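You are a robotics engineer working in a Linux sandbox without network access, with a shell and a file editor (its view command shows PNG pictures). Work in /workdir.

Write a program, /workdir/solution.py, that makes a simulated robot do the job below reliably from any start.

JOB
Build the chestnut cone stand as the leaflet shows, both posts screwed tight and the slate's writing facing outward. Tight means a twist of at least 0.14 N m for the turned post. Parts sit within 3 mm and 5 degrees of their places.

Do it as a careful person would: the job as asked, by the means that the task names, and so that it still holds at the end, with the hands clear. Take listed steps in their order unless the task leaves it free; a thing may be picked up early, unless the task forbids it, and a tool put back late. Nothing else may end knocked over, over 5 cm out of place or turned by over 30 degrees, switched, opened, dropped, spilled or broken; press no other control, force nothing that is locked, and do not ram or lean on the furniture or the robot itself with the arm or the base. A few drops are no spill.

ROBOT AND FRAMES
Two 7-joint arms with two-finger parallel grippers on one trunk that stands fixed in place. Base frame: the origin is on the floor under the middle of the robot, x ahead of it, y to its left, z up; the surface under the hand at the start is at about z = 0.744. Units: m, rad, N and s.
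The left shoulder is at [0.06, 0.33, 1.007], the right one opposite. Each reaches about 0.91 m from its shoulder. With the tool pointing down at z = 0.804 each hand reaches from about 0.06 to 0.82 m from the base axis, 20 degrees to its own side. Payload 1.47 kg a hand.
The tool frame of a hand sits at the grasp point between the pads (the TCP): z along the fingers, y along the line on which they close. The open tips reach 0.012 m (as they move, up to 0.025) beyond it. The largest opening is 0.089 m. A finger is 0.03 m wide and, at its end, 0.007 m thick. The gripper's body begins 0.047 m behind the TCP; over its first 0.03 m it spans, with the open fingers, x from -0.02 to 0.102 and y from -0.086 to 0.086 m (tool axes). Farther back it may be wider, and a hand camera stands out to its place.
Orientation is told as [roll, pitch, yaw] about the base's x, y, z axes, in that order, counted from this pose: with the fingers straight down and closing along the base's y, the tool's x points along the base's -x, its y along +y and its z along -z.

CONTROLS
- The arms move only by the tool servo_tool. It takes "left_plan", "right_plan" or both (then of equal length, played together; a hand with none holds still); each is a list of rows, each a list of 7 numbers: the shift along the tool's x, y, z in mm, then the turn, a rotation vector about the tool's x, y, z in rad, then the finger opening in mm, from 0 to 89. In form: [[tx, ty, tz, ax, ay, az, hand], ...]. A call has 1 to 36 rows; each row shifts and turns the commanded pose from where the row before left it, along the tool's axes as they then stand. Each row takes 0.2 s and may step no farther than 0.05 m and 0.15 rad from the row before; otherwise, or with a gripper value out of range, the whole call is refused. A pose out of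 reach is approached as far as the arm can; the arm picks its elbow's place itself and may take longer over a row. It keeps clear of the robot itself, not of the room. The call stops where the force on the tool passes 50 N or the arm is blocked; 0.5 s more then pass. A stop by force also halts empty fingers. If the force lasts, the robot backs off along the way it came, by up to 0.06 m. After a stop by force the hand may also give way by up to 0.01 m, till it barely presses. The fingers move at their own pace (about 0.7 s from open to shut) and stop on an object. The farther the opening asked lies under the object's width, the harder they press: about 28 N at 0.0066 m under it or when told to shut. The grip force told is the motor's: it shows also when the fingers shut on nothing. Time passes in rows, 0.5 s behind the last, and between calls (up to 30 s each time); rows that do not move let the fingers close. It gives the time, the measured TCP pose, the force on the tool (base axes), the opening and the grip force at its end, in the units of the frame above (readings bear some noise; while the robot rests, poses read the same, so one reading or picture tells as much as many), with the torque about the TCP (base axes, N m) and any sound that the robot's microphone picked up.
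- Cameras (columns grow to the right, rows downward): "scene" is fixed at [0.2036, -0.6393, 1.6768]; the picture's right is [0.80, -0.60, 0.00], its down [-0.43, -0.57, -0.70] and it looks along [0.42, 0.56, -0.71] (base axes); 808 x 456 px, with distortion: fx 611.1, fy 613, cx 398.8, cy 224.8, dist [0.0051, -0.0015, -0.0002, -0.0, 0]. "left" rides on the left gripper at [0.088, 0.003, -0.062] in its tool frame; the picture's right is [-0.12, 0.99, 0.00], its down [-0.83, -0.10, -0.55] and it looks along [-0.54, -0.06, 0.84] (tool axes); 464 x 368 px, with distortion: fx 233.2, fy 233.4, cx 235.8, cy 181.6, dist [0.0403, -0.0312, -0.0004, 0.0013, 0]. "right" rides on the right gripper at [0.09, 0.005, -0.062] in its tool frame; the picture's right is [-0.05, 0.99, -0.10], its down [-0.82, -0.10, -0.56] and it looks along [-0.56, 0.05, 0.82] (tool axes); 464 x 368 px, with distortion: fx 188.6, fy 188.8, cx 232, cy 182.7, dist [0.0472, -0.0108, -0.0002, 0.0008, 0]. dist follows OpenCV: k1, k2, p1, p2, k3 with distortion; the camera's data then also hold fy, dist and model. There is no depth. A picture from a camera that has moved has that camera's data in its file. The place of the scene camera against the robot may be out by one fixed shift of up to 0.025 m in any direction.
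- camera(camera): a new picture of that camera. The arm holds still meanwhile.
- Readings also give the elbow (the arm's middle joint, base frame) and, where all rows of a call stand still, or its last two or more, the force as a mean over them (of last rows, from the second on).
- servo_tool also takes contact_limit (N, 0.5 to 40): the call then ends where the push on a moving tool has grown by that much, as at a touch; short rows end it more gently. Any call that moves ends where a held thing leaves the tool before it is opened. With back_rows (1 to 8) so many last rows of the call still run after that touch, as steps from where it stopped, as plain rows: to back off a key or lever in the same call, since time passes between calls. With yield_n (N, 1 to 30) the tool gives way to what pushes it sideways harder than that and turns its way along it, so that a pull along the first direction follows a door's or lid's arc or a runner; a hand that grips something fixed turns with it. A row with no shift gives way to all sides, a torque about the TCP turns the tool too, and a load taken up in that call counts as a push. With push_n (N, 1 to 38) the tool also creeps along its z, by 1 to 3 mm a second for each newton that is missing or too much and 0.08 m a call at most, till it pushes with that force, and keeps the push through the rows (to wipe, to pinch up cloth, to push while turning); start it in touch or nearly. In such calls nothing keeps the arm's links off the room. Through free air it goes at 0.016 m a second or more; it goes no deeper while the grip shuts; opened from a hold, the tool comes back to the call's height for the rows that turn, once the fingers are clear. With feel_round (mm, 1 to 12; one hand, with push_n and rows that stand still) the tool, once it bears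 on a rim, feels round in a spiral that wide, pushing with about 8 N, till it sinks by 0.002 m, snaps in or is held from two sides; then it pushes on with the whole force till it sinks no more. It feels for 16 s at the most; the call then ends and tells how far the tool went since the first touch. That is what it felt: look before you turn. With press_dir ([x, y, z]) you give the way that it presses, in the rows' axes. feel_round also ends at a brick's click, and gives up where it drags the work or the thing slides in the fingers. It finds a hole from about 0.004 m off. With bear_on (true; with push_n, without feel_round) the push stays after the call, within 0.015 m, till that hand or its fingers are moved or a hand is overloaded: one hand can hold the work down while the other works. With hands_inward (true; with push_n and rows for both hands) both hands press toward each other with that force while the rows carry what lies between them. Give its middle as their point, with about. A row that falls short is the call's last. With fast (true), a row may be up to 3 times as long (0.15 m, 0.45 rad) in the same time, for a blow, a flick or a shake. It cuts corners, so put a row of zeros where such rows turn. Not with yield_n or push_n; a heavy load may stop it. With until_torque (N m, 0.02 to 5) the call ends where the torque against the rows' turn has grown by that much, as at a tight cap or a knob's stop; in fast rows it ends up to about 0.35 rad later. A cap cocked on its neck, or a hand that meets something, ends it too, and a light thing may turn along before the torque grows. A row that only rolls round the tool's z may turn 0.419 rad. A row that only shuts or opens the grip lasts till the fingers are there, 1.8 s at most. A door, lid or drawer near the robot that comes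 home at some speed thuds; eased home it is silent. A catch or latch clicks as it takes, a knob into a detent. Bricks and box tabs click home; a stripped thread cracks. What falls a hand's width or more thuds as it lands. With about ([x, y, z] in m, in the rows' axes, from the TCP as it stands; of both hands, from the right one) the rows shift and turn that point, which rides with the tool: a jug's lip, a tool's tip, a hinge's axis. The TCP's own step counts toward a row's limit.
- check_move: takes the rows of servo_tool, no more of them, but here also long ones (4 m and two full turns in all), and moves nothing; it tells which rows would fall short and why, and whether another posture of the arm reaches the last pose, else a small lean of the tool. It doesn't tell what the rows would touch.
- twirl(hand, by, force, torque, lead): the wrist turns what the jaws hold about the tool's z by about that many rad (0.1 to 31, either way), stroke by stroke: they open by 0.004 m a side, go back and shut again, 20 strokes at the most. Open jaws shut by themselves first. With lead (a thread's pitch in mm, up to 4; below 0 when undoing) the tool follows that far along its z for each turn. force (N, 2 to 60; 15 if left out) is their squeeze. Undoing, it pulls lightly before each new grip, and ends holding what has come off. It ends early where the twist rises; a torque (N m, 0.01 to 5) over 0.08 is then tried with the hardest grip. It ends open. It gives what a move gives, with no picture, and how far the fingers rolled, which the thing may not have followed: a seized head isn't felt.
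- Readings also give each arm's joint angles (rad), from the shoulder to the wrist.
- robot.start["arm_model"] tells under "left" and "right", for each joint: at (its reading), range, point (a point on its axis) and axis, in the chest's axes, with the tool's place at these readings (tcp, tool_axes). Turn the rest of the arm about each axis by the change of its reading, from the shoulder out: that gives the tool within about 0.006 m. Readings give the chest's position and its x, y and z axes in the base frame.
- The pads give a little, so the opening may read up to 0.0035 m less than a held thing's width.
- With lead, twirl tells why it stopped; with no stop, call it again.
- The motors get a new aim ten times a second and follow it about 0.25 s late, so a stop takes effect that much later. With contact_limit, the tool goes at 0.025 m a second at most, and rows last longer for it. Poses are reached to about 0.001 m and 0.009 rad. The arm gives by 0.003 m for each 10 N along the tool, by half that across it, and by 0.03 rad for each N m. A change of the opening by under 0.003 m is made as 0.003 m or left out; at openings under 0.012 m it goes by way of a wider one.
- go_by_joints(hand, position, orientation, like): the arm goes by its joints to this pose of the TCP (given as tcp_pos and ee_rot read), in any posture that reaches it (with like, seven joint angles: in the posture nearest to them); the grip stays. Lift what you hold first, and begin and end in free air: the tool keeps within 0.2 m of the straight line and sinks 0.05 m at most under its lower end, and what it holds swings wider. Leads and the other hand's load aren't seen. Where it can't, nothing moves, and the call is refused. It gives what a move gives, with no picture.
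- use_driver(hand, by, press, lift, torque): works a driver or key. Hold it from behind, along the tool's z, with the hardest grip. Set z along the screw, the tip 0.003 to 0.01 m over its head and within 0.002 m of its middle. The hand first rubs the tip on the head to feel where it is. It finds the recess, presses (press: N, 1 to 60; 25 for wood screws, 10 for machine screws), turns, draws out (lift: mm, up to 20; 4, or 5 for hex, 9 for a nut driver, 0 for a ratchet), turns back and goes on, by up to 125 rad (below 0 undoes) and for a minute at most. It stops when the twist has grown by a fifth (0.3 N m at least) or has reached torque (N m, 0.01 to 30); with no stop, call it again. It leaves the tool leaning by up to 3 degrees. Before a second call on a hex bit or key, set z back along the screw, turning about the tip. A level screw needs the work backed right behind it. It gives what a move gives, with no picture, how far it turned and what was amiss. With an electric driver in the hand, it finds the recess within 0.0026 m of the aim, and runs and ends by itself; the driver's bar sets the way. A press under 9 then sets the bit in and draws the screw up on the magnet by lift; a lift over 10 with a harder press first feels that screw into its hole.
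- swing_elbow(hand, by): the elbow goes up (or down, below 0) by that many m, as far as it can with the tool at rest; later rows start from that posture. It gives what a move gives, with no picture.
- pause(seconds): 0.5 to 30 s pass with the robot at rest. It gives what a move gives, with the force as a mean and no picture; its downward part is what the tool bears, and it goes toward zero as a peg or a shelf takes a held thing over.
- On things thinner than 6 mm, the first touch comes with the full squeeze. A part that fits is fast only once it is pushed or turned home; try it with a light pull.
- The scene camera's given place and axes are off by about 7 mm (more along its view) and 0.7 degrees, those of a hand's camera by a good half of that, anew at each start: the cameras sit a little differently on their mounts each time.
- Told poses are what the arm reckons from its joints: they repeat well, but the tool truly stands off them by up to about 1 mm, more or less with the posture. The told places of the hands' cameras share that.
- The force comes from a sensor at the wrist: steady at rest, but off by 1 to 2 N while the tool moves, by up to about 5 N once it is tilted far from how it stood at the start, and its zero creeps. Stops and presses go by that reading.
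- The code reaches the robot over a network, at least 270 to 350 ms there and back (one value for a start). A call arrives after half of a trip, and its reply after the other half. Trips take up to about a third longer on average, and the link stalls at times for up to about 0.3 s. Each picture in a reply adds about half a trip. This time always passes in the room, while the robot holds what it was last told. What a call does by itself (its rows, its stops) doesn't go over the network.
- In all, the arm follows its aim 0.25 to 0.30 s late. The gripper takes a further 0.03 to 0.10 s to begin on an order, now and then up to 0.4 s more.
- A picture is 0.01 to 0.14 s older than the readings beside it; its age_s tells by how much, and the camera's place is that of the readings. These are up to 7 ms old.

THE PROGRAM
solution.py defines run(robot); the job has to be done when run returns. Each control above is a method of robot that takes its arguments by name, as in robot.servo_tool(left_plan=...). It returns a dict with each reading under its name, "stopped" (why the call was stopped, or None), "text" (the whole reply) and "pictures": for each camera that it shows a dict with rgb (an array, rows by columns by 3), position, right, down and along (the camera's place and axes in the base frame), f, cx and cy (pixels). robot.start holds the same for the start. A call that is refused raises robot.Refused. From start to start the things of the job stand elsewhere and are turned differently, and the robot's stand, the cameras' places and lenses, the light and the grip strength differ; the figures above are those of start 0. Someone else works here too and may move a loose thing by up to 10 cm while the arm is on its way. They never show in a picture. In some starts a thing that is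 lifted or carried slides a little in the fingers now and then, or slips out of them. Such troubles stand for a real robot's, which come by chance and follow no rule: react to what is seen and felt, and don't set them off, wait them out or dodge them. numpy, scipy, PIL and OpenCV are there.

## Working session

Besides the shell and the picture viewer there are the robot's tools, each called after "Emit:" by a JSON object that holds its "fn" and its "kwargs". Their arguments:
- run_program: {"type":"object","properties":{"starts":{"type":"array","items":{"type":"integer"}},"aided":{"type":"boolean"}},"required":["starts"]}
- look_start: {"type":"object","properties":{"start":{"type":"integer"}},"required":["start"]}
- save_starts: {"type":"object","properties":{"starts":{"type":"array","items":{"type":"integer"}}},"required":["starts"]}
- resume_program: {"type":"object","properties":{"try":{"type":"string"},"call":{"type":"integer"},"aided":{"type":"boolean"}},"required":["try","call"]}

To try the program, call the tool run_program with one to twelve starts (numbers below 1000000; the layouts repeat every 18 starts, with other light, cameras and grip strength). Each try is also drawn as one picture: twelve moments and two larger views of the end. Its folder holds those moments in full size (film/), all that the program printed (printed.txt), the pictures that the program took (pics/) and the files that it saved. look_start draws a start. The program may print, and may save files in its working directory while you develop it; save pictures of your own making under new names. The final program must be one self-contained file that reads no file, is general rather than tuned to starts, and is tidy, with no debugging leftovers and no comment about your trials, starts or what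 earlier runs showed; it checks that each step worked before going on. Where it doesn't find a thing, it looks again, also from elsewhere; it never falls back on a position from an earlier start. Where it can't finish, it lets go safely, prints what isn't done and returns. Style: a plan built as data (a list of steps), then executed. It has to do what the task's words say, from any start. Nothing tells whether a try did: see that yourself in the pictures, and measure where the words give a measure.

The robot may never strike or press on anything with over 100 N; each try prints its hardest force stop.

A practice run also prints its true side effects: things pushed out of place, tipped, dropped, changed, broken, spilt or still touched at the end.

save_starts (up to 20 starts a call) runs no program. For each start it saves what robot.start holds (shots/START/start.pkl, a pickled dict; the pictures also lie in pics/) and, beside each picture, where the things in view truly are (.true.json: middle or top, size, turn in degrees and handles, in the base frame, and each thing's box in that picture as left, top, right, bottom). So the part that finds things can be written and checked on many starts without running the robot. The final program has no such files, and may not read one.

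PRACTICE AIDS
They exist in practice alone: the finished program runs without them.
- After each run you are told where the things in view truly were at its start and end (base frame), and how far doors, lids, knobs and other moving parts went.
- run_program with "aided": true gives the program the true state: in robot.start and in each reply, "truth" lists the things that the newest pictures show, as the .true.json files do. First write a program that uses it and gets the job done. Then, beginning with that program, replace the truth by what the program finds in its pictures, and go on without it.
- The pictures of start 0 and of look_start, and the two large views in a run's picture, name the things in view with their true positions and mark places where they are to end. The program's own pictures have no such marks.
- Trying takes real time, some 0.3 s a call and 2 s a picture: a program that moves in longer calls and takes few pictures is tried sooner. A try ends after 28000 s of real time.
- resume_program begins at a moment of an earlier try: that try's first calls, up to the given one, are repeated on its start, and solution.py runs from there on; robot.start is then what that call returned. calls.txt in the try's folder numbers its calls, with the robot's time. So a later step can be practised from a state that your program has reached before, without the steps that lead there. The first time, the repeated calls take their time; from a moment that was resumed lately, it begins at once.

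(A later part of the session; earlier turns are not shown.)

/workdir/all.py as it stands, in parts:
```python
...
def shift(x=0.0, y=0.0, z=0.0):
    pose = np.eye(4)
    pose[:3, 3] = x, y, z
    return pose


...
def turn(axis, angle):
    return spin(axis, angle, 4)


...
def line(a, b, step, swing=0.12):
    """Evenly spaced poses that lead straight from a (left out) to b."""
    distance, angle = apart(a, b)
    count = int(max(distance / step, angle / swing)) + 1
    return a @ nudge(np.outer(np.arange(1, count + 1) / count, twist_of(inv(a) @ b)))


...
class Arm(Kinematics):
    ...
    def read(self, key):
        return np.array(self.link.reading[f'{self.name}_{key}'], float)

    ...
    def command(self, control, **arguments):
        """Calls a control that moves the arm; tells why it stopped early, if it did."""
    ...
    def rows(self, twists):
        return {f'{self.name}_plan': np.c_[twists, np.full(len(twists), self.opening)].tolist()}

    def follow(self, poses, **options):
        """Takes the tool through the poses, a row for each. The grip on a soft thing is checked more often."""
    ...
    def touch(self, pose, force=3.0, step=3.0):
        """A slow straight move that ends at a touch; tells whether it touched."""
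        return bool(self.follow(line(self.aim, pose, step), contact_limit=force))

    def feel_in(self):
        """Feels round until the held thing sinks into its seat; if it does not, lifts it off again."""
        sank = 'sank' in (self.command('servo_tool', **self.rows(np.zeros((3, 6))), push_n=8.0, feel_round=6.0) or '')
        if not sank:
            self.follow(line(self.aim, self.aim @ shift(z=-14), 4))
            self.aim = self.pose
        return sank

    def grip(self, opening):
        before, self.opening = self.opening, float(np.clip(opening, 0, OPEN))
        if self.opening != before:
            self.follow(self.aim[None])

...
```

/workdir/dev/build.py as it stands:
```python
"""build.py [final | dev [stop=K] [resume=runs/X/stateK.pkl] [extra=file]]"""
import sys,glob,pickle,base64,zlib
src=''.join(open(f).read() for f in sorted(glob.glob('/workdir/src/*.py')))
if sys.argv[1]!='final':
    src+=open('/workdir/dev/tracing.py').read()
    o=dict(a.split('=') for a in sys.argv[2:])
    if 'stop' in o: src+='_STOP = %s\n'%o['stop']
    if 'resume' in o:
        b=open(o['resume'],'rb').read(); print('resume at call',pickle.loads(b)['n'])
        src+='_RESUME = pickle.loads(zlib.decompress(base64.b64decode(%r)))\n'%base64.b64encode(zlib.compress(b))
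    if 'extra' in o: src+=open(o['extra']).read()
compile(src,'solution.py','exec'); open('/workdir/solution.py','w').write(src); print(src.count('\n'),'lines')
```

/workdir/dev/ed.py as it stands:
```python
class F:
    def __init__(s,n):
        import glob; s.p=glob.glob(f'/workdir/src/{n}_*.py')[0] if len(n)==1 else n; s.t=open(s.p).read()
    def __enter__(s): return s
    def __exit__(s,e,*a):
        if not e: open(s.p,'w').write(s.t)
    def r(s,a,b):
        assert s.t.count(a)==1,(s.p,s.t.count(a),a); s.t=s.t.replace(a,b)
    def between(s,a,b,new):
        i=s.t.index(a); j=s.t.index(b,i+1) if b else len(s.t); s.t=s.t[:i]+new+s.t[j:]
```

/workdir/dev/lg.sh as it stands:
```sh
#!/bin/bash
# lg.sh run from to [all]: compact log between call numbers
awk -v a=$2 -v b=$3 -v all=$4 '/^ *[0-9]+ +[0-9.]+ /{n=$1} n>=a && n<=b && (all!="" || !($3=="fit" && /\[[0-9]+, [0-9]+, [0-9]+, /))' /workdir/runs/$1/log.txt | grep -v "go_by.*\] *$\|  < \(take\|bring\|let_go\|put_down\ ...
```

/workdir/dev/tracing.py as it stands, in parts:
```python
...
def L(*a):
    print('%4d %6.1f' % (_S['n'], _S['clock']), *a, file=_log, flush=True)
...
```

```bash
cd /workdir && sed -n '/^class Foot/,/^class Rail/p' src/b_things.py; sed -n '/^class Post/,/^class /p' src/b_things.py | head -24; grep -n "feel" dev/tracing.py; grep -l feel_round runs/*/log.txt | head -20; sed -n 1,60p dev/tracing.py
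```

```text
class Foot(Thing):
    name = 'foot'
    tone = STONE
    middle = np.array([0, 0, 24.0])

    def solid(self, p):
        studs = round_distance(np.stack([abs(p[..., X]) - 145, p[..., Y] - 15, p[..., Z]], -1), 24, 32, 3, 3)
        return np.minimum(box_distance(p, 340, 115, 24), studs)

    def outline(self, eye):
        return np.vstack([box_outline(eye, (340, 115, 24), STONE, top_face=True)]
                         + [ring_outline([x, 15, 24], 11.5, 16) for x in (-80, 0, 80)])

    def probes(self, rest):
        return np.vstack([grid([-84, -76, -4, 4, 76, 84], [11, 19], [24], [WARM], [0.4 / 12]),
                          grid(range(-56, 57, 16), [-40], [24], [DARK], [0.1 / 8]),
                          grid(range(-150, 151, 50), [-48, -15, 46], [24], [STONE], [0.5 / 21]),
                          grid(range(-150, 151, 60), [-75, 75], [24], [STONE], [-0.4 / 12]),
                          grid([-192, 192], [-30, 30], [24], [STONE], [-0.1 / 4])])


class Post(Thing):
    """Its origin is at the brass end, and z leads to the peg."""
    name = 'post'
    middle = np.array([0, 0, 50.0])
    seats = [shift(x, 15, 24) for x in (-145, 145)]
    play_in_hand = (0.3, 0.2, 1.5, 0.002, 0.003, 0.002)
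    rests = [shift(-50, 0, 12.8) @ turn(Y, radians(90.6)), np.eye(4)]
    balls = np.vstack([grid([0], [0], range(10, 80, 13), [14]), [0, 0, 97, 7]])

    def solid(self, p):
        return np.minimum(round_distance(p, 0, 85, 12.5, 12), round_distance(p, 80, 103, 5, 5))

    def outline(self, eye):
        rows = [round_outline(eye, 0, 12, 12.9, 12.9, 3, [-1]), round_outline(eye, 27, 42, 11, 11.7, 3),
                round_outline(eye, 42, 83.6, 11.7, 11.6, 10, [1]), round_outline(eye, 91, 101, 5.2, 4.6, 3)]
        peg_stands_out = np.hypot(*eye[:2]) > 1.1 * abs(eye[Z] - 95)
        return np.vstack(rows if peg_stands_out else rows[:-1])

    def probes(self, rest):
        ends = place(rest, grid([0], [-4, 4], [4, 8, 83, 95]))
        ends[:, Z] = ends[:, Z].mean()
        return np.vstack([super().probes(rest), np.c_[ends, [YELLOW] * 8, [0.15, 0.15, -0.15, -0.15] * 2]])


class Rail(Thing):
class Post(Thing):
    """Its origin is at the brass end, and z leads to the peg."""
    name = 'post'
    middle = np.array([0, 0, 50.0])
    seats = [shift(x, 15, 24) for x in (-145, 145)]
    play_in_hand = (0.3, 0.2, 1.5, 0.002, 0.003, 0.002)
    rests = [shift(-50, 0, 12.8) @ turn(Y, radians(90.6)), np.eye(4)]
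    balls = np.vstack([grid([0], [0], range(10, 80, 13), [14]), [0, 0, 97, 7]])

    def solid(self, p):
        return np.minimum(round_distance(p, 0, 85, 12.5, 12), round_distance(p, 80, 103, 5, 5))

    def outline(self, eye):
        rows = [round_outline(eye, 0, 12, 12.9, 12.9, 3, [-1]), round_outline(eye, 27, 42, 11, 11.7, 3),
                round_outline(eye, 42, 83.6, 11.7, 11.6, 10, [1]), round_outline(eye, 91, 101, 5.2, 4.6, 3)]
        peg_stands_out = np.hypot(*eye[:2]) > 1.1 * abs(eye[Z] - 95)
        return np.vstack(rows if peg_stands_out else rows[:-1])

    def probes(self, rest):
        ends = place(rest, grid([0], [-4, 4], [4, 8, 83, 95]))
        ends[:, Z] = ends[:, Z].mean()
        return np.vstack([super().probes(rest), np.c_[ends, [YELLOW] * 8, [0.15, 0.15, -0.15, -0.15] * 2]])


runs/031_start46/log.txt
runs/034_start57/log.txt
runs/038_start75/log.txt


# ======================= development tracing =======================
import pickle, time, base64, zlib, traceback
np.set_printoptions(precision=2, suppress=True, linewidth=200)
_log = open('log.txt', 'w')
_S = dict(n=0, truth=[], views=[], scene=None, k=0, clock=0, raw=[])
def L(*a):
    print('%4d %6.1f' % (_S['n'], _S['clock']), *a, file=_log, flush=True)
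_KIND = {'marble foot': (Foot, 16), 'holed rail': (Rail, 6), 'paper cone': (Cone, 80), 'turned post': (Post, 51.5), 'price slate': (Slate, 30), 'slate holder': (Holder, 8)}
def _err(thing):
    c = [(t, _KIND[t['name']][1]) for t in _S['truth'] if t['name'] in _KIND and _KIND[t['name']][0] is type(thing)]
    if not c: return ''
    t, h = min(c, key=lambda c: norm(thing.point(0, 0, c[1]) - 1000 * np.array(c[0]['centre'])))
    return 'err %s' % (thing.point(0, 0, h) - 1000 * np.array(t['centre']))
def _desc(t):
    return '%s@%s rpy%s%s' % (t.name, t.centre.round(1), Rotation.from_matrix(t.pose[:3, :3]).as_euler('ZYX', degrees=True)[::-1].round(1), '*' if t.base else '')
def _draw(view, things, k=2):
    im = cv2.resize(view.rgb[..., ::-1].clip(0, 255).astype(np.uint8), None, fx=k, fy=k, interpolation=cv2.INTER_CUBIC)
    m = cv2.resize((view.screen < 5e3).astype(np.uint8), None, fx=k, fy=k, interpolation=cv2.INTER_NEAREST)
    cv2.drawContours(im, cv2.findContours(m, cv2.RETR_LIST, cv2.CHAIN_APPROX_NONE)[0], -1, (160, 0, 160), 1)
    for t in things:
        m = view.match(t, things, 3)
        if not m: continue
        for p, f, o in zip(view.pixels(t, m.points), m.found, m.offset):
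            cv2.circle(im, np.round((p + .5) * k - .5).astype(int).tolist(), 1, (0, 255, 0) if f and abs(o) < 1.6 else (0, 0, 255), -1)
    return im[::-1, ::-1]
def _flush():
    for n, v in _S['views']:
        try: cv2.imwrite('v%03d.jpg' % n, _draw(v, _S['scene'].things), [1, 88])
        except Exception as e: L('draw failed', e)
    _S['views'] = []
_call = Link.call
def _tcall(self, control, **a):
    if control != 'camera': _flush()
    _S['n'] += 1
    try: r = _call(self, control, **a)
    except Setback as e:
        L('   REFUSED', control, str(e)[:200]); raise
    _S['clock'] = r.get('clock', _S['clock'])
    if r.get('truth') and control == 'camera': _S['truth'] = r['truth']
    h = a.get('hand') or a.get('camera') or ('left' if 'left_plan' in a else 'right')
    if control == 'camera':
        L('   camera', h); _S['raw'] = dict(pic=r['pictures'][h], truth=r.get('truth'), hand=h)
    elif control != 'check_move':
        o = {k: v for k, v in a.items() if k not in ('left_plan', 'right_plan', 'hand', 'position', 'orientation', 'like')}
        L('   %s %s %s%s -> %s w%.1f g%.1f F%s T%s %s' % (control[:5], h[0], len(a.get(h + '_plan', [])) or '', o or '', (1000 * np.array(r[h + '_tcp_pos'])).round(1), 1000 * r[h + '_gripper_width'], r[h + '_finger_force'], np.round(r[h + '_wrist_force'], 1), np.round(r[h + '_torque'], 2), r['stopped'] or ''),
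          *[l for l in r['text'].split('\n') if 'sound' in l.lower() or 'heard' in l or 'rolled' in l or 'felt' in l])
    return r
Link.call = _tcall
_look = Arm.look
def _tlook(self):
    v = _look(self); _S['views'].append((_S['n'], v)); v.n = _S['n']
    with open('s%03d.pkz' % v.n, 'wb') as f: f.write(zlib.compress(pickle.dumps(dict(_state(), **_S['raw'])), 1))
    return v
Arm.look = _tlook
_fit = fit
def fit(thing, views, others, *a, **k):
    before = thing.pose; c = thing.centre
    r = _fit(thing, views, others, *a, **k)
```

```bash
cd /workdir && for r in 031_start46 034_start57; do n=$(grep -m1 feel_round runs/$r/log.txt | awk '{print $1}'); bash dev/lg.sh $r $((n-2)) $((n+8)); echo; done; grep -l "feel_round" runs/*/solution.py | head -3; grep -h -i "sank\|felt\|feel" runs/00*/printed.txt runs/01*/printed.txt 2>/dev/null | cut -c1-330 | sort | uniq | head
```

```text
 92 r 2 -> [375. 33.9 887.4] w10.9 g3.0 F[1.6 -1.6 0.8] 
 93 r 2c3.0 -> [374.8 35.1 885.9] w10.9 g2.9 F[1. -0.1 0.7] @2 TOUCH
 93 short of [-0. 0.2 6.3]
 94 r 3{'push_n': 8.0, 'feel_round': 6.0} -> [374.6 33.6 885.6] w10.9 g3.3 F[1.3 2.5 6.7] 
 95 r 4 -> [375. 31. 892.9] w10.9 g3.7 F[5.7 2.2 -3.3] 
 97 fit post@[375. 32.8 820.6] rpy[-0.3 -1. 108.4] [96, 97] share 0.86/93 moved [0.3 -0.6 0.8] 0.8° err [1. -1.27 -1.74]
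 97 < check_hold hold [3.12 0.24 126.14 3.14 0. -0.03] err [1. -1.27 -1.74]
 98 > screw_down
 99 twirl r {'by': 25.0, 'force': 15.0, 'lead': 1.0, 'torque': 0.2} -> [374.3 34.2 891. ] w17.6 g0.0 F[0.1 0.6 -0.5] fingers rolled: 16.232
 100 twirl r {'by': 25.0, 'force': 15.0, 'lead': 1.0, 'torque': 0.2} -> [374. 34.2 889.9] w17.6 g0.1 F[0.2 0.8 -0.7] it turns too hard, or the strokes slip, at about 0.13
 101 r 1 -> [374. 34.2 889.9] w49.6 g0.0 F[0.3 0.8 -0.6] 
 102 r 4 -> [373.9 33.6 964.6] w49.6 g0.0 F[0.2 0.8 -0.4] 
 102 ! SETBACK in screw_down the post did not come tight
 102 STEP 2 screw in the first post
 102 > free_hands

 79 r 2 -> [455.8 -151.1 868.1] w21.6 g28.5 F[-0.2 -0.1 -0.7] 
 80 r 12c3.0 -> [455.8 -151. 829. ] w21.6 g27.8 F[-0.3 0. 0.4] @12 TOUCH
 80 short of [0.1 0.1 5.6]
 81 r 3{'push_n': 8.0, 'feel_round': 6.0} -> [447. -152.4 827.4] w21.6 g28.4 F[2.9 -7.6 11.9] 
 82 r 4 -> [442.4 -149.6 835.9] w21.6 g28.2 F[0.3 -0.3 -1. ] 
 84 fit post@[442.5 -149.1 818. ] rpy[0.4 -0.3 71.5] [83, 84] share 0.57/56 moved [0. 0.1 0.2] 0.1° 
 84 < check_hold hold [0.21 0. 64.72 -3.14 -0. -0. ] 
 84 fit foot@[534.7 -53. 758. ] rpy[0. 0. -140.] [83, 84] share 0.90/161 moved [-11.5 -3.7 0. ] 2.4° 
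 85 r 3 -> [440.6 -151.3 843.6] w21.6 g27.8 F[0.2 0.1 -0.6] 
 86 r 7c3.0 -> [440.6 -151.3 827.1] w21.1 g28.1 F[-0.3 0. 0.2] @7 TOUCH
 86 short of [0.5 -0.4 3.7]
 88 > screw_down
 89 twirl r {'by': 25.0, 'force': 15.0, 'lead': 1.0, 'torque': 0.2} -> [440.9 -150.9 823.9] w31.9 g0.0 F[0.5 0.2 0.1] fingers rolled: 19.199

runs/016_start9/solution.py
runs/017_start0/solution.py
runs/017_start1/solution.py
feel 181.4 [383.6   3.8 848.8] [-0.2 -0.4  0.2] stopped in row 3 (right hand): it sank and bears again, or is held from two sides; the commanded pose is now the measured one {"right joints allow a turn about the tool's z of": [3.142, -3.142], 'the right tool went since the first touch': [0.0009, 0.0033, -0.0035]}
feel again 199.0 [376.7   0.9 845.6] [0.6 1.  6.3] None {"right joints allow a turn about the tool's z of": [3.142, -2.967], 'the right tool went since the first touch': [-0.0069, -0.0029, -0.0031]}
```

```bash
cd /workdir/dev && cat > /tmp/e.py <<'EOF'
from ed import F
with F('d') as f:
    f.between("    def feel_in(self):","    def grip(self",'''    def feel_in(self):
        """Feels round for the held thing's seat; tells whether it sank in, or holds against a light pull."""
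        if 'sank' in (self.command('servo_tool', **self.rows(np.zeros((3, 6))), push_n=8.0, feel_round=6.0) or ''):
            return True
        holds = self.touch(self.aim @ shift(z=-14), force=6, step=1)
        self.aim = self.pose
        return holds

''')
with F('g') as f:
    f.r("play=1.5, feel=True","play=2.6, feel=True")
EOF
PYTHONPATH=. python3 /tmp/e.py; cd ..; cat > /tmp/x4.py <<'EOF'
_is_down = is_down
_cnt = [0]
def is_down(arm, home, way, play):
    _cnt[0] += 1
    return _is_down(arm, home, way, play) and _cnt[0] > 6
EOF
python3 dev/build.py dev stop=2 resume=runs/038_start75/state040.pkl extra=/tmp/x4.py
```

```text
resume at call 40
2432 lines
```

Emit:
{"fn": "resume_program", "kwargs": {"try": "038_start75", "call": 40}}

```text
start 75: the program ran to its end; ended at 324 s after 52 calls; force stops 0; side effects: none; picture: runs/039_start75/film.png
truly, at the start (base frame, m): marble foot middle [0.546, -0.049, 0.75], turned -138.0 degrees; holed rail middle [0.797, -0.119, 0.741], turned 87.0 degrees; paper cone middle [0.684, 0.2, 0.749], turned 108.0 degrees; paper cone middle [0.701, -0.367, 0.749], turned 153.0 degrees; paper cone middle [0.697, 0.3, 0.749], turned -82.0 degrees; price slate middle [0.713, 0.396, 0.769], turned -175.0 degrees; turned post middle [0.546, -0.5, 0.747], turned 97.0 degrees; turned post middle [0.559, -0.292, 0.747], turned 133.0 degrees; slate holder middle [0.713, 0.396, 0.743], turned 5.0 degrees
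truly, at the end (base frame, m): marble foot middle [0.539, -0.05, 0.75], turned -140.0 degrees; holed rail middle [0.797, -0.119, 0.741], turned 87.0 degrees; paper cone middle [0.684, 0.2, 0.749], turned 108.0 degrees; paper cone middle [0.701, -0.367, 0.749], turned 153.0 degrees; paper cone middle [0.697, 0.3, 0.749], turned -82.0 degrees; price slate middle [0.713, 0.396, 0.769], turned -175.0 degrees; turned post middle [0.445, -0.148, 0.807], turned -25.0 degrees; turned post middle [0.559, -0.292, 0.747], turned 133.0 degrees
CRASH Traceback (most recent call last):
  File "solution.py", line 2415, in run
    try: _run(robot)
         ~~~~^^^^^^^
  File "solution.py", line 2291, in run
    went_well = carry_out(scene, open_steps[0], look_first=not went_well)
  File "solution.py", line 2407, in carry_out
    if _STOP < k < len(PLAN) - 1: raise RuntimeError('stop')
                                  ^^^^^^^^^^^^^^^^^^^^^^^^^^
RuntimeError: stop

Traceback (most recent call last):
  File "solution.py", line 2415, in run
    try: _run(robot)
         ~~~~^^^^^^^
  File "solution.py", line 2291, in run
    went_well = carry_out(scene, open_steps[0], look_first=not went_well)
  File "solution.py", line 2407, in carry_out
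    if _STOP < k < len(PLAN) - 1: raise RuntimeError('stop')
                                  ^^^^^^^^^^^^^^^^^^^^^^^^^^
RuntimeError: stop
```

```bash
cd /workdir && bash dev/lg.sh 039_start75 78 125 | grep -v "^ [a-z ]*@" | head -50
```

```text
 81 fit post@[455.8 -149.8 850.2] rpy[0. 0. 72.5] [80, 81] share 0.80/58 moved [0.1 0.2 0.9] 0.0° 
 81 < check_hold hold [-0.43 0.05 65.12 -3.14 0. -0. ] 
 82 r 2 -> [455.2 -149.4 868.8] w21.6 g24.2 F[0.3 0.5 -0.6] 
 83 r 12c3.0 -> [455.2 -149.7 829.3] w21.6 g23.7 F[0.2 0.2 0.5] @12 TOUCH
 83 short of [-0.1 0.1 6.8]
 84 r 3{'push_n': 8.0, 'feel_round': 6.0} -> [445. -147.4 827.3] w21.6 g23.9 F[-5. -3.5 10.3] 
 85 r 15c6 -> [444.9 -147.4 827.3] w21.6 g23.8 F[0.5 0.3 0.5] @2 TOUCH
 85 short of [-10.3 2.3 -16. ]
 87 > screw_down
 88 twirl r {'by': 25.0, 'force': 15.0, 'lead': 1.0, 'torque': 0.2} -> [444.5 -148.1 823.8] w32.0 g0.0 F[0.3 0.4 0. ] fingers rolled: 19.199
 89 twirl r {'by': 25.0, 'force': 15.0, 'lead': 1.0, 'torque': 0.2} -> [444.7 -148. 822.1] w32.0 g0.0 F[0.2 0.9 0. ] the twist at the wrist rose to the torque asked for f
 90 r 1 -> [444.7 -148. 822.1] w50.0 g0.1 F[0.2 0.9 0. ] 
 91 r 4 -> [444.4 -148. 897. ] w50.0 g0.0 F[0.3 0.5 0. ] 
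 91 > check_seated
 92 fit foot@[538.9 -49.6 757.8] rpy[0. 0. -139.7] [92] share 0.96/45 moved [-6.8 -0.7 0. ] 2.0° 
 92 fit post@[444.9 -147.7 804.6] rpy[0.1 -0.2 -139.7] [92] share 0.90/60 moved [-0. 0. 0.2] 0.2° 
 92 SEATED post True 
 92 Traceback (most recent call last):
 File "solution.py", line 2415, in run
 try: _run(robot)
 ~~~~^^^^^^^
 File "solution.py", line 2291, in run
 went_well = carry_out(scene, open_steps[0], look_first=not went_well)
 File "solution.py", line 2407, in carry_out
 if _STOP < k < len(PLAN) - 1: raise RuntimeError('stop')
 ^^^^^^^^^^^^^^^^^^^^^^^^^^
RuntimeError: stop

 92 CRASH Traceback (most recent call last):
 File "solution.py", line 2415, in run
 try: _run(robot)
 ~~~~^^^^^^^
 File "solution.py", line 2291, in run
 went_well = carry_out(scene, open_steps[0], look_first=not went_well)
 File "solution.py", line 2407, in carry_out
 if _STOP < k < len(PLAN) - 1: raise RuntimeError('stop')
 ^^^^^^^^^^^^^^^^^^^^^^^^^^
RuntimeError: stop

 92 END cpu 3
```

```bash
cd /workdir/dev && cat > /tmp/e.py <<'EOF'
from ed import F
with F('d') as f:
    f.r("""        holds = self.touch(self.aim @ shift(z=-14), force=6, step=1)
""","""        self.follow(line(self.aim, self.aim @ shift(z=-6), 2))
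        holds = self.read('wrist_force')[Z] < -5
        self.follow(line(self.aim, self.aim @ shift(z=3 if holds else -8), 3))
""")
with F('/workdir/dev/tracing.py') as f:
    f.r("raise RuntimeError('stop')","raise SystemError('stop')")
    f.r("    except Exception: L(traceback","    except SystemError: pass\n    except Exception: L(traceback")
EOF
PYTHONPATH=. python3 /tmp/e.py; cd ..; cat > /tmp/x4.py <<'EOF'
_is_down = is_down
_cnt = [0]
def is_down(arm, home, way, play):
    _cnt[0] += 1
    r = _is_down(arm, home, way, play)
    if _cnt[0] == 4 and r:
        arm.follow(line(arm.aim, arm.aim @ shift(z=1.5) @ turn(Z, 0.5), 3, 0.1))
    return r and _cnt[0] > 6
EOF
python3 dev/build.py dev stop=2 resume=runs/038_start75/state040.pkl extra=/tmp/x4.py
```

```text
resume at call 40
2438 lines
```

Emit:
{"fn": "resume_program", "kwargs": {"try": "038_start75", "call": 40}}

```text
start 75: the program ran to its end; ended at 363 s after 64 calls; force stops 0; side effects: none; picture: runs/040_start75/film.png
truly, at the start (base frame, m): marble foot middle [0.546, -0.049, 0.75], turned -138.0 degrees; holed rail middle [0.797, -0.119, 0.741], turned 87.0 degrees; paper cone middle [0.684, 0.2, 0.749], turned 108.0 degrees; paper cone middle [0.701, -0.367, 0.749], turned 153.0 degrees; paper cone middle [0.697, 0.3, 0.749], turned -82.0 degrees; price slate middle [0.713, 0.396, 0.769], turned -175.0 degrees; turned post middle [0.546, -0.5, 0.747], turned 97.0 degrees; turned post middle [0.559, -0.292, 0.747], turned 133.0 degrees; slate holder middle [0.713, 0.396, 0.743], turned 5.0 degrees
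truly, at the end (base frame, m): marble foot middle [0.528, -0.054, 0.75], turned -142.0 degrees; holed rail middle [0.797, -0.119, 0.741], turned 87.0 degrees; paper cone middle [0.684, 0.2, 0.749], turned 108.0 degrees; paper cone middle [0.701, -0.367, 0.749], turned 153.0 degrees; paper cone middle [0.697, 0.3, 0.749], turned -82.0 degrees; price slate middle [0.713, 0.396, 0.769], turned -175.0 degrees; turned post middle [0.43, -0.149, 0.807], turned 158.0 degrees; turned post middle [0.559, -0.292, 0.747], turned 133.0 degrees
```

```bash
cd /workdir && bash dev/lg.sh 040_start75 76 125 | grep -v "^ [a-z ]*@" | head -40; for s in 74 79 80 84; do n=$(grep -m1 "SETBACK.*\(not\|through\)" runs/038_start$s/log.txt | awk '{print $1}'); [ -z "$n" ] && n=$(grep -m1 "left the tool" runs/038_start$s/log.txt | awk '{print $1}'); echo "== $s $n"; bash dev/lg.sh 038_start$s $((n-4)) $((n+2)) | head -14; done
```

```text
 76 r 8 -> [558.6 -200.2 860.7] w21.6 g24.1 F[-0.1 0.5 -0.9] 
 77 r 10 -> [455.6 -150. 868.1] w21.2 g23.8 F[-0.1 0.2 -0.6] 
 81 fit post@[455.9 -150.1 852.6] rpy[-0.1 0.2 72.2] [80, 81] share 0.73/60 moved [0.2 0.2 1.6] 0.1° 
 81 < check_hold hold [0.12 0.06 62.17 -3.14 0. -0. ] 
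 82 r 2 -> [455.9 -150.1 868.2] w21.2 g24.3 F[0.2 0.4 -0.6] 
 83 r 13c3.0 -> [455.4 -150.4 826.6] w21.2 g24.0 F[0. 0.4 0.8] @13 TOUCH
 83 short of [0.3 0. 7.1]
 84 r 3{'push_n': 8.0, 'feel_round': 6.0} -> [446.6 -153.5 825. ] w21.2 g23.8 F[6.9 -4.9 8.5] 
 85 r 4 -> [442. -151. 824.8] w21.2 g23.8 F[5.4 0.7 -2.6] 
 86 r 3 -> [440.3 -151.7 832.4] w21.2 g23.9 F[0.1 0.5 -0.8] 
 88 fit post@[440.4 -151.4 818.3] rpy[0.3 0.1 71.2] [87, 88] share 0.81/55 moved [0. 0.2 -0.5] 0.0° 
 88 < check_hold hold [0.33 0.04 60.66 -3.14 0. -0. ] 
 88 fit foot@[533.7 -53.6 757.8] rpy[0. 0. -139.9] [87, 88] share 0.97/151 moved [-11.9 -4.8 0. ] 2.3° 
 89 r 3 -> [438.9 -151.6 839.8] w21.2 g24.1 F[0.4 0.5 -0.6] 
 90 r 8c3.0 -> [439.4 -151.3 826.8] w21.2 g24.0 F[0. 0.2 -0.1] @7 TOUCH
 90 short of [0.3 0.3 8.8]
 91 r 3{'push_n': 8.0, 'feel_round': 6.0} -> [433.5 -153.2 823.6] w21.2 g23.8 F[8.4 -3.2 9.4] 
 92 r 3 -> [429.8 -151.5 823.6] w21.2 g23.3 F[7.2 1.6 -0.4] 
 93 r 3 -> [426.3 -152.9 830.1] w21.2 g23.4 F[0.2 0.4 -0.7] 
 95 fit post@[428.1 -148.4 815.8] rpy[-0.1 -0.1 69.2] [94, 95] share 0.74/68 moved [0.1 0.4 -2.2] 0.0° 
 95 < check_hold hold [4.76 0.01 60.89 -3.14 0. -0. ] 
 95 fit foot@[527.7 -55.2 757.8] rpy[0. 0. -141.4] [94, 95] share 0.97/149 moved [-6.1 -1.6 0. ] 1.5° 
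 96 r 3 -> [427.4 -155.5 837.3] w21.2 g24.4 F[0.4 0.7 -0.9] 
 97 r 7c3.0 -> [427.3 -155.2 823.8] w21.2 g24.1 F[0.5 0.5 -0.6] @7 TOUCH
 97 short of [-0.4 0.6 5.6]
 99 > screw_down
 100 twirl r {'by': 25.0, 'force': 15.0, 'lead': 1.0, 'torque': 0.2} -> [430.3 -148.7 820.5] w32.0 g0.1 F[0.3 0.7 0. ] fingers rolled: 19.024
 101 twirl r {'by': 25.0, 'force': 15.0, 'lead': 1.0, 'torque': 0.2} -> [430.1 -148.7 818.7] w32.0 g0.1 F[0.5 0.5 -0.1] the twist at the wrist rose to the torque asked fo
 102 r 1 -> [430.1 -148.7 818.7] w50.0 g0.0 F[0.3 0.5 -0.1] 
 103 r 4 -> [429.6 -148.9 894. ] w50.0 g0.0 F[0.4 0.6 -0.1] 
 103 > check_seated
 104 fit foot@[527.5 -54. 757.8] rpy[0. 0. -141.8] [104] share 0.91/44 moved [-0.1 1.2 0. ] 0.4° 
 104 fit post@[429.9 -148.5 804.6] rpy[0. -0. -141.8] [104] share 0.90/60 moved [-0. 0.1 0.2] 0.1° 
 104 SEATED post True 
 104 END cpu 5
== 74 255
 251 l 14c5 -> [733.5 435.2 769.7] w67.2 g0.0 F[0. 0.9 0.3] 
 251 short of [0.1 -0.3 1.3]
 252 l 1 -> [733.5 435.8 768.6] w57.9 g0.1 F[0.1 1. 0.1] 
 253 l 1 -> [733.5 436. 769. ] w55.0 g11.8 F[0.2 1. 0.4] 
 254 l 8 -> [733.7 436.2 775.1] w55.7 g1.9 F[0.1 0.8 0.2] @1 the held thing left the tool
 255 l 1 -> [733.2 436.1 774.7] w55.0 g8.5 F[-0.3 1. 0.3] 
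 255 ! SETBACK in take the left hand did not get through: @1 the held thing left the tool
 255 STEP 6 set in the second cone
 255 > free_hands
 255 > put_back
 256 l 18 -> [733.6 436.4 819.4] w55.0 g8.3 F[-0.1 0.9 -0.2] 
 257 l 6 -> [733.7 435.9 829.4] w55.0 g7.6 F[0.1 0.9 -0.1] 
== 79 224
 223 l 1 -> [729.1 484.8 851.7] w68.7 g0.0 F[0.1 -0.1 0.3] 
 224 fit cone@[689.8 490.6 764.9] rpy[-0. 80.2 -8.3] [224] share 0.00/55 moved [0. 0. 0.] 0.0° 
 224 ! SETBACK in take the cone is not where it was
 224 STEP 6 set in the second cone
 224 > free_hands
 226 > Scene.relearn
== 80 143
 139 r 1 -> [731.9 -45.9 837.6] w73.4 g0.1 F[0.2 -0.1 0.2] 
 140 fit rail@[730.6 -19.7 744.7] rpy[0. 0. -90.1] [140] share 0.94/86 moved [-0.5 1. 0. ] 0.0° 
 141 r 2 -> [731.3 -39.1 818.4] w73.4 g0.1 F[0.2 -0.2 0. ] 
 142 r 14c5 -> [733.2 -24.4 769.5] w74.5 g1.9 F[0.7 -1.2 4.4] 
 142 short of [2.6 -0.6 4.4]
 143 r 1 -> [735.2 -22.8 775.2] w42.5 g1.3 F[1.4 0. 8.5] 
 143 ! SETBACK in take the fingers did not close on the rail
 143 STEP 4 lay the rail on the posts
 143 > free_hands
 144 r 1 -> [735.3 -22.7 775. ] w50.8 g0.1 F[0.1 -0.3 0.2] 
 145 r 6 -> [731.2 -39.5 818.9] w50.8 g0.0 F[0.1 -0.2 0.1] 
== 84 244
 241 l 1 -> [363.9 613. 1140. ] w70.4 g0.0 F[0.1 -0.6 -0.8] 
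 244 fit cone@[717.6 203.6 761.9] rpy[0. 80.2 11.4] [244] share 0.00/65 moved [0. 0. 0.] 0.0° 
 244 ! SETBACK in take the cone is not where it was
 244 STEP 6 set in the second cone
 244 > free_hands
 246 > Scene.relearn
```

```bash
cd /workdir/dev && cat > /tmp/e.py <<'EOF'
from ed import F
with F('d') as f:
    f.r("self.aim @ shift(z=-6), 2))","self.aim @ shift(z=-9), 2))")
    f.r("shift(z=3 if holds else -8)","shift(z=5 if holds else -5)")
EOF
PYTHONPATH=. python3 /tmp/e.py; cd ..; cat > /tmp/x4.py <<'EOF'
_is_down = is_down
_cnt = [0]
def is_down(arm, home, way, play):
    _cnt[0] += 1
    r = _is_down(arm, home, way, play)
    if _cnt[0] == 2 and r:
        arm.follow(line(arm.aim, arm.aim @ shift(z=2.5), 3, 0.1)); arm.follow(line(arm.aim, arm.aim @ turn(Z, 0.9), 3, 0.1))
    return r and _cnt[0] > 2
EOF
python3 dev/build.py final; sed -n 1,40p solution.py; grep -n -i "trial\|start [0-9]\|debug\|TODO\|open(\|truth\|earlier" solution.py; python3 -m pyflakes solution.py 2>&1 | head; python3 dev/build.py dev stop=2 resume=runs/038_start75/state040.pkl extra=/tmp/x4.py
```

```text
2294 lines
"""Builds the chestnut cone stand: two posts screwed onto the foot, the rail, three cones, the slate.

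The hand cameras find the parts by fitting their outlines, a planner chooses grasps and ways that keep
clear of everything else, and each step of the plan is checked before the next one begins.
Lengths are in mm, angles in rad, and a pose is a 4 x 4 matrix in the base frame.
"""
from collections import Counter, namedtuple
from contextlib import suppress
from itertools import filterfalse, islice, product

import cv2
import numpy as np
from numpy import pi, radians
from numpy.linalg import inv, norm
from scipy import ndimage
from scipy.spatial.distance import cdist
from scipy.spatial.transform import Rotation

X, Y, Z = 0, 1, 2
UP = np.array([0.0, 0.0, 1.0])
DOWN = np.diag([-1.0, 1.0, -1.0, 1.0])  # the tool with its fingers down, closing along y


class Setback(Exception):
    """An action did not work; the step may be tried again."""


# ---------------------------------------------------------------- poses

def unit(v):
    return v / np.maximum(norm(v, axis=-1, keepdims=True), 1e-12)


def wrap(angle):
    return (angle + pi) % (2 * pi) - pi


def circle(count):
    """So many angles, spread evenly round a full turn."""
    return np.arange(count) * 2 * pi / count
632:    def misfit(trial):
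633:        update(trial[:count] * spread)
634:        swell, errors = 0.2 * trial[count:count + 3], dict(zip(views, trial[count + 3:].reshape(-1, 3)))
python3.13: No module named pyflakes
resume at call 40
2438 lines
```

Emit:
{"fn": "resume_program", "kwargs": {"try": "038_start75", "call": 40}}

```text
start 75: the program ran to its end; ended at 307 s after 52 calls; force stops 0; side effects: none; picture: runs/041_start75/film.png
truly, at the start (base frame, m): marble foot middle [0.546, -0.049, 0.75], turned -138.0 degrees; holed rail middle [0.797, -0.119, 0.741], turned 87.0 degrees; paper cone middle [0.684, 0.2, 0.749], turned 108.0 degrees; paper cone middle [0.701, -0.367, 0.749], turned 153.0 degrees; paper cone middle [0.697, 0.3, 0.749], turned -82.0 degrees; price slate middle [0.713, 0.396, 0.769], turned -175.0 degrees; turned post middle [0.546, -0.5, 0.747], turned 97.0 degrees; turned post middle [0.559, -0.292, 0.747], turned 133.0 degrees; slate holder middle [0.713, 0.396, 0.743], turned 5.0 degrees
truly, at the end (base frame, m): marble foot middle [0.546, -0.049, 0.75], turned -138.0 degrees; holed rail middle [0.797, -0.119, 0.741], turned 87.0 degrees; paper cone middle [0.684, 0.2, 0.749], turned 108.0 degrees; paper cone middle [0.701, -0.367, 0.749], turned 153.0 degrees; paper cone middle [0.697, 0.3, 0.749], turned -82.0 degrees; price slate middle [0.713, 0.396, 0.769], turned -175.0 degrees; turned post middle [0.455, -0.15, 0.807], turned -23.0 degrees; turned post middle [0.559, -0.292, 0.747], turned 133.0 degrees
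```

```bash
cd /workdir && bash dev/lg.sh 041_start75 78 125 | grep -v "^ [a-z ]*@" | head -30
```

```text
 78 r 8 -> [559.5 -199.8 860.5] w21.6 g23.7 F[0.1 0.3 -0.9] 
 79 r 10 -> [455.8 -149.1 868. ] w21.6 g23.8 F[0.2 0.4 -0.6] 
 83 fit post@[455.5 -149.8 850. ] rpy[0.3 0.2 72.4] [82, 83] share 0.82/58 moved [0.1 0.2 1. ] 0.0° 
 83 < check_hold hold [-0.41 0.06 64.51 3.14 -0. -0. ] 
 84 r 2 -> [454.8 -149. 867.8] w21.6 g24.1 F[0.1 0.4 -0.6] 
 85 r 12c3.0 -> [455.2 -149.6 828.7] w21.6 g24.0 F[0.1 0.1 0.4] @12 TOUCH
 85 short of [-0.1 0.2 6.8]
 87 > screw_down
 88 twirl r {'by': 25.0, 'force': 15.0, 'lead': 1.0, 'torque': 0.2} -> [455.2 -149.7 826.5] w32.0 g0.3 F[0.3 0.3 -0.2] fingers rolled: 19.199
 89 twirl r {'by': 25.0, 'force': 15.0, 'lead': 1.0, 'torque': 0.2} -> [455.5 -149.7 825.5] w32.0 g0.1 F[0.3 0.6 0. ] the twist at the wrist rose to the torque asked for 
 90 r 1 -> [455.5 -149.7 825.6] w50.0 g0.0 F[0.2 0.6 0. ] 
 91 r 4 -> [455.4 -150.6 900. ] w50.0 g0.1 F[0.2 0.7 0. ] 
 91 > check_seated
 92 fit post@[454.7 -149.7 804.7] rpy[0.1 -0.2 -137.8] [92] share 0.90/59 moved [-0.1 -0. 0.3] 0.2° 
 92 SEATED post True 
 92 END cpu 4
```

```bash
cd /workdir && grep -n "trial\|\bvalues\b" src/c_vision.py; sed -i 's/\btrial\b/values/g' src/c_vision.py; awk 'length>120' src/*.py; cat > /tmp/x4.py <<'EOF'
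_is_down = is_down
_cnt = [0]
def is_down(arm, home, way, play):
    r = _is_down(arm, home, way, play)
    if r and play == 2.6 and not _cnt[0]:
        _cnt[0] = 1
        arm.follow(line(arm.aim, arm.aim @ shift(z=2.5), 3, 0.1)); arm.follow(line(arm.aim, arm.aim @ turn(Z, 0.9), 3, 0.1))
        return False
    return r
EOF
python3 dev/build.py dev stop=2 resume=runs/038_start75/state040.pkl extra=/tmp/x4.py
```

```text
111:        def fall(values):
112:            return cv2.GaussianBlur(values[:, :-4] - values[:, 4:], (5, 1), 0.8)
149:    def misfit(trial):
150:        update(trial[:count] * spread)
151:        swell, errors = 0.2 * trial[count:count + 3], dict(zip(views, trial[count + 3:].reshape(-1, 3)))
resume at call 40
2439 lines
```

Emit:
{"fn": "resume_program", "kwargs": {"try": "038_start75", "call": 40}}

```text
start 75: the program ran to its end; ended at 305 s after 49 calls; force stops 0; side effects: none; picture: runs/042_start75/film.png
truly, at the start (base frame, m): marble foot middle [0.546, -0.049, 0.75], turned -138.0 degrees; holed rail middle [0.797, -0.119, 0.741], turned 87.0 degrees; paper cone middle [0.684, 0.2, 0.749], turned 108.0 degrees; paper cone middle [0.701, -0.367, 0.749], turned 153.0 degrees; paper cone middle [0.697, 0.3, 0.749], turned -82.0 degrees; price slate middle [0.713, 0.396, 0.769], turned -175.0 degrees; turned post middle [0.546, -0.5, 0.747], turned 97.0 degrees; turned post middle [0.559, -0.292, 0.747], turned 133.0 degrees; slate holder middle [0.713, 0.396, 0.743], turned 5.0 degrees
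truly, at the end (base frame, m): marble foot middle [0.546, -0.05, 0.75], turned -138.0 degrees; holed rail middle [0.797, -0.119, 0.741], turned 87.0 degrees; paper cone middle [0.684, 0.2, 0.749], turned 108.0 degrees; paper cone middle [0.701, -0.367, 0.749], turned 153.0 degrees; paper cone middle [0.697, 0.3, 0.749], turned -82.0 degrees; price slate middle [0.713, 0.396, 0.769], turned -175.0 degrees; turned post middle [0.455, -0.152, 0.807], turned -29.0 degrees; turned post middle [0.559, -0.292, 0.747], turned 133.0 degrees
```

```bash
cd /workdir && bash dev/lg.sh 042_start75 78 125 | grep -v "^ [a-z ]*@" | head -30
```

```text
 78 r 2 -> [455.7 -150.4 868.2] w21.6 g23.7 F[-0.1 0.4 -0.5] 
 79 r 12c3.0 -> [455.2 -150.1 828.6] w21.6 g23.5 F[-0.2 0.3 0.4] @12 TOUCH
 79 short of [0.1 0.4 6.6]
 80 r 1 -> [455.3 -150.1 828.6] w21.6 g24.3 F[-1.8 -0.6 4.5] 
 81 r 9 -> [455.6 -150.4 828.4] w21.6 g23.6 F[-1.8 -0.7 4.5] 
 82 r 3{'push_n': 8.0, 'feel_round': 6.0} -> [455.6 -151.1 828.4] w21.6 g23.9 F[-0.4 -1.1 0.4] @3 it sank and bears again, or is held from two sides
 84 > screw_down
 85 twirl r {'by': 25.0, 'force': 15.0, 'lead': 1.0, 'torque': 0.2} -> [455.2 -151.5 825.6] w32.0 g0.0 F[0.4 0.3 -0.1] fingers rolled: 18.326
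 86 twirl r {'by': 25.0, 'force': 15.0, 'lead': 1.0, 'torque': 0.2} -> [454.9 -151.7 824.3] w32.0 g0.1 F[0.6 0.8 -0.2] the twist at the wrist rose to the torque asked for
 87 r 1 -> [454.9 -151.7 824.3] w50.0 g0.0 F[0.6 0.8 -0.1] 
 88 r 4 -> [454.4 -152. 899.3] w50.0 g0.1 F[0.3 0.6 0. ] 
 88 > check_seated
 89 fit post@[454.9 -151.2 804.9] rpy[0.1 -0.3 -137.7] [89] share 0.90/60 moved [0.2 0. 0.6] 0.3° 
 89 SEATED post True 
 89 END cpu 3
```

```bash
cd /workdir && rm -rf bak/v8 && cp -r src bak/v8 && python3 dev/build.py final && tail -n 14 solution.py && md5sum solution.py
```

```text
2294 lines
        return False
    return True


def run(robot):
    scene, attempts, went_well = Scene(robot), Counter(), True
    while open_steps := [step for step in PLAN if not step.done(scene)]:
        attempts[open_steps[0]] += 1
        if attempts[open_steps[0]] > ATTEMPTS:
            carry_out(scene, GIVE_UP, look_first=False)
            print('Not done:', '; '.join(step.name for step in PLAN if not step.done(scene)))
            return
        went_well = carry_out(scene, open_steps[0], look_first=not went_well)
    print('The stand is built.')
a90db0ba219e6eeb4594be5bcb536ecf  solution.py
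```

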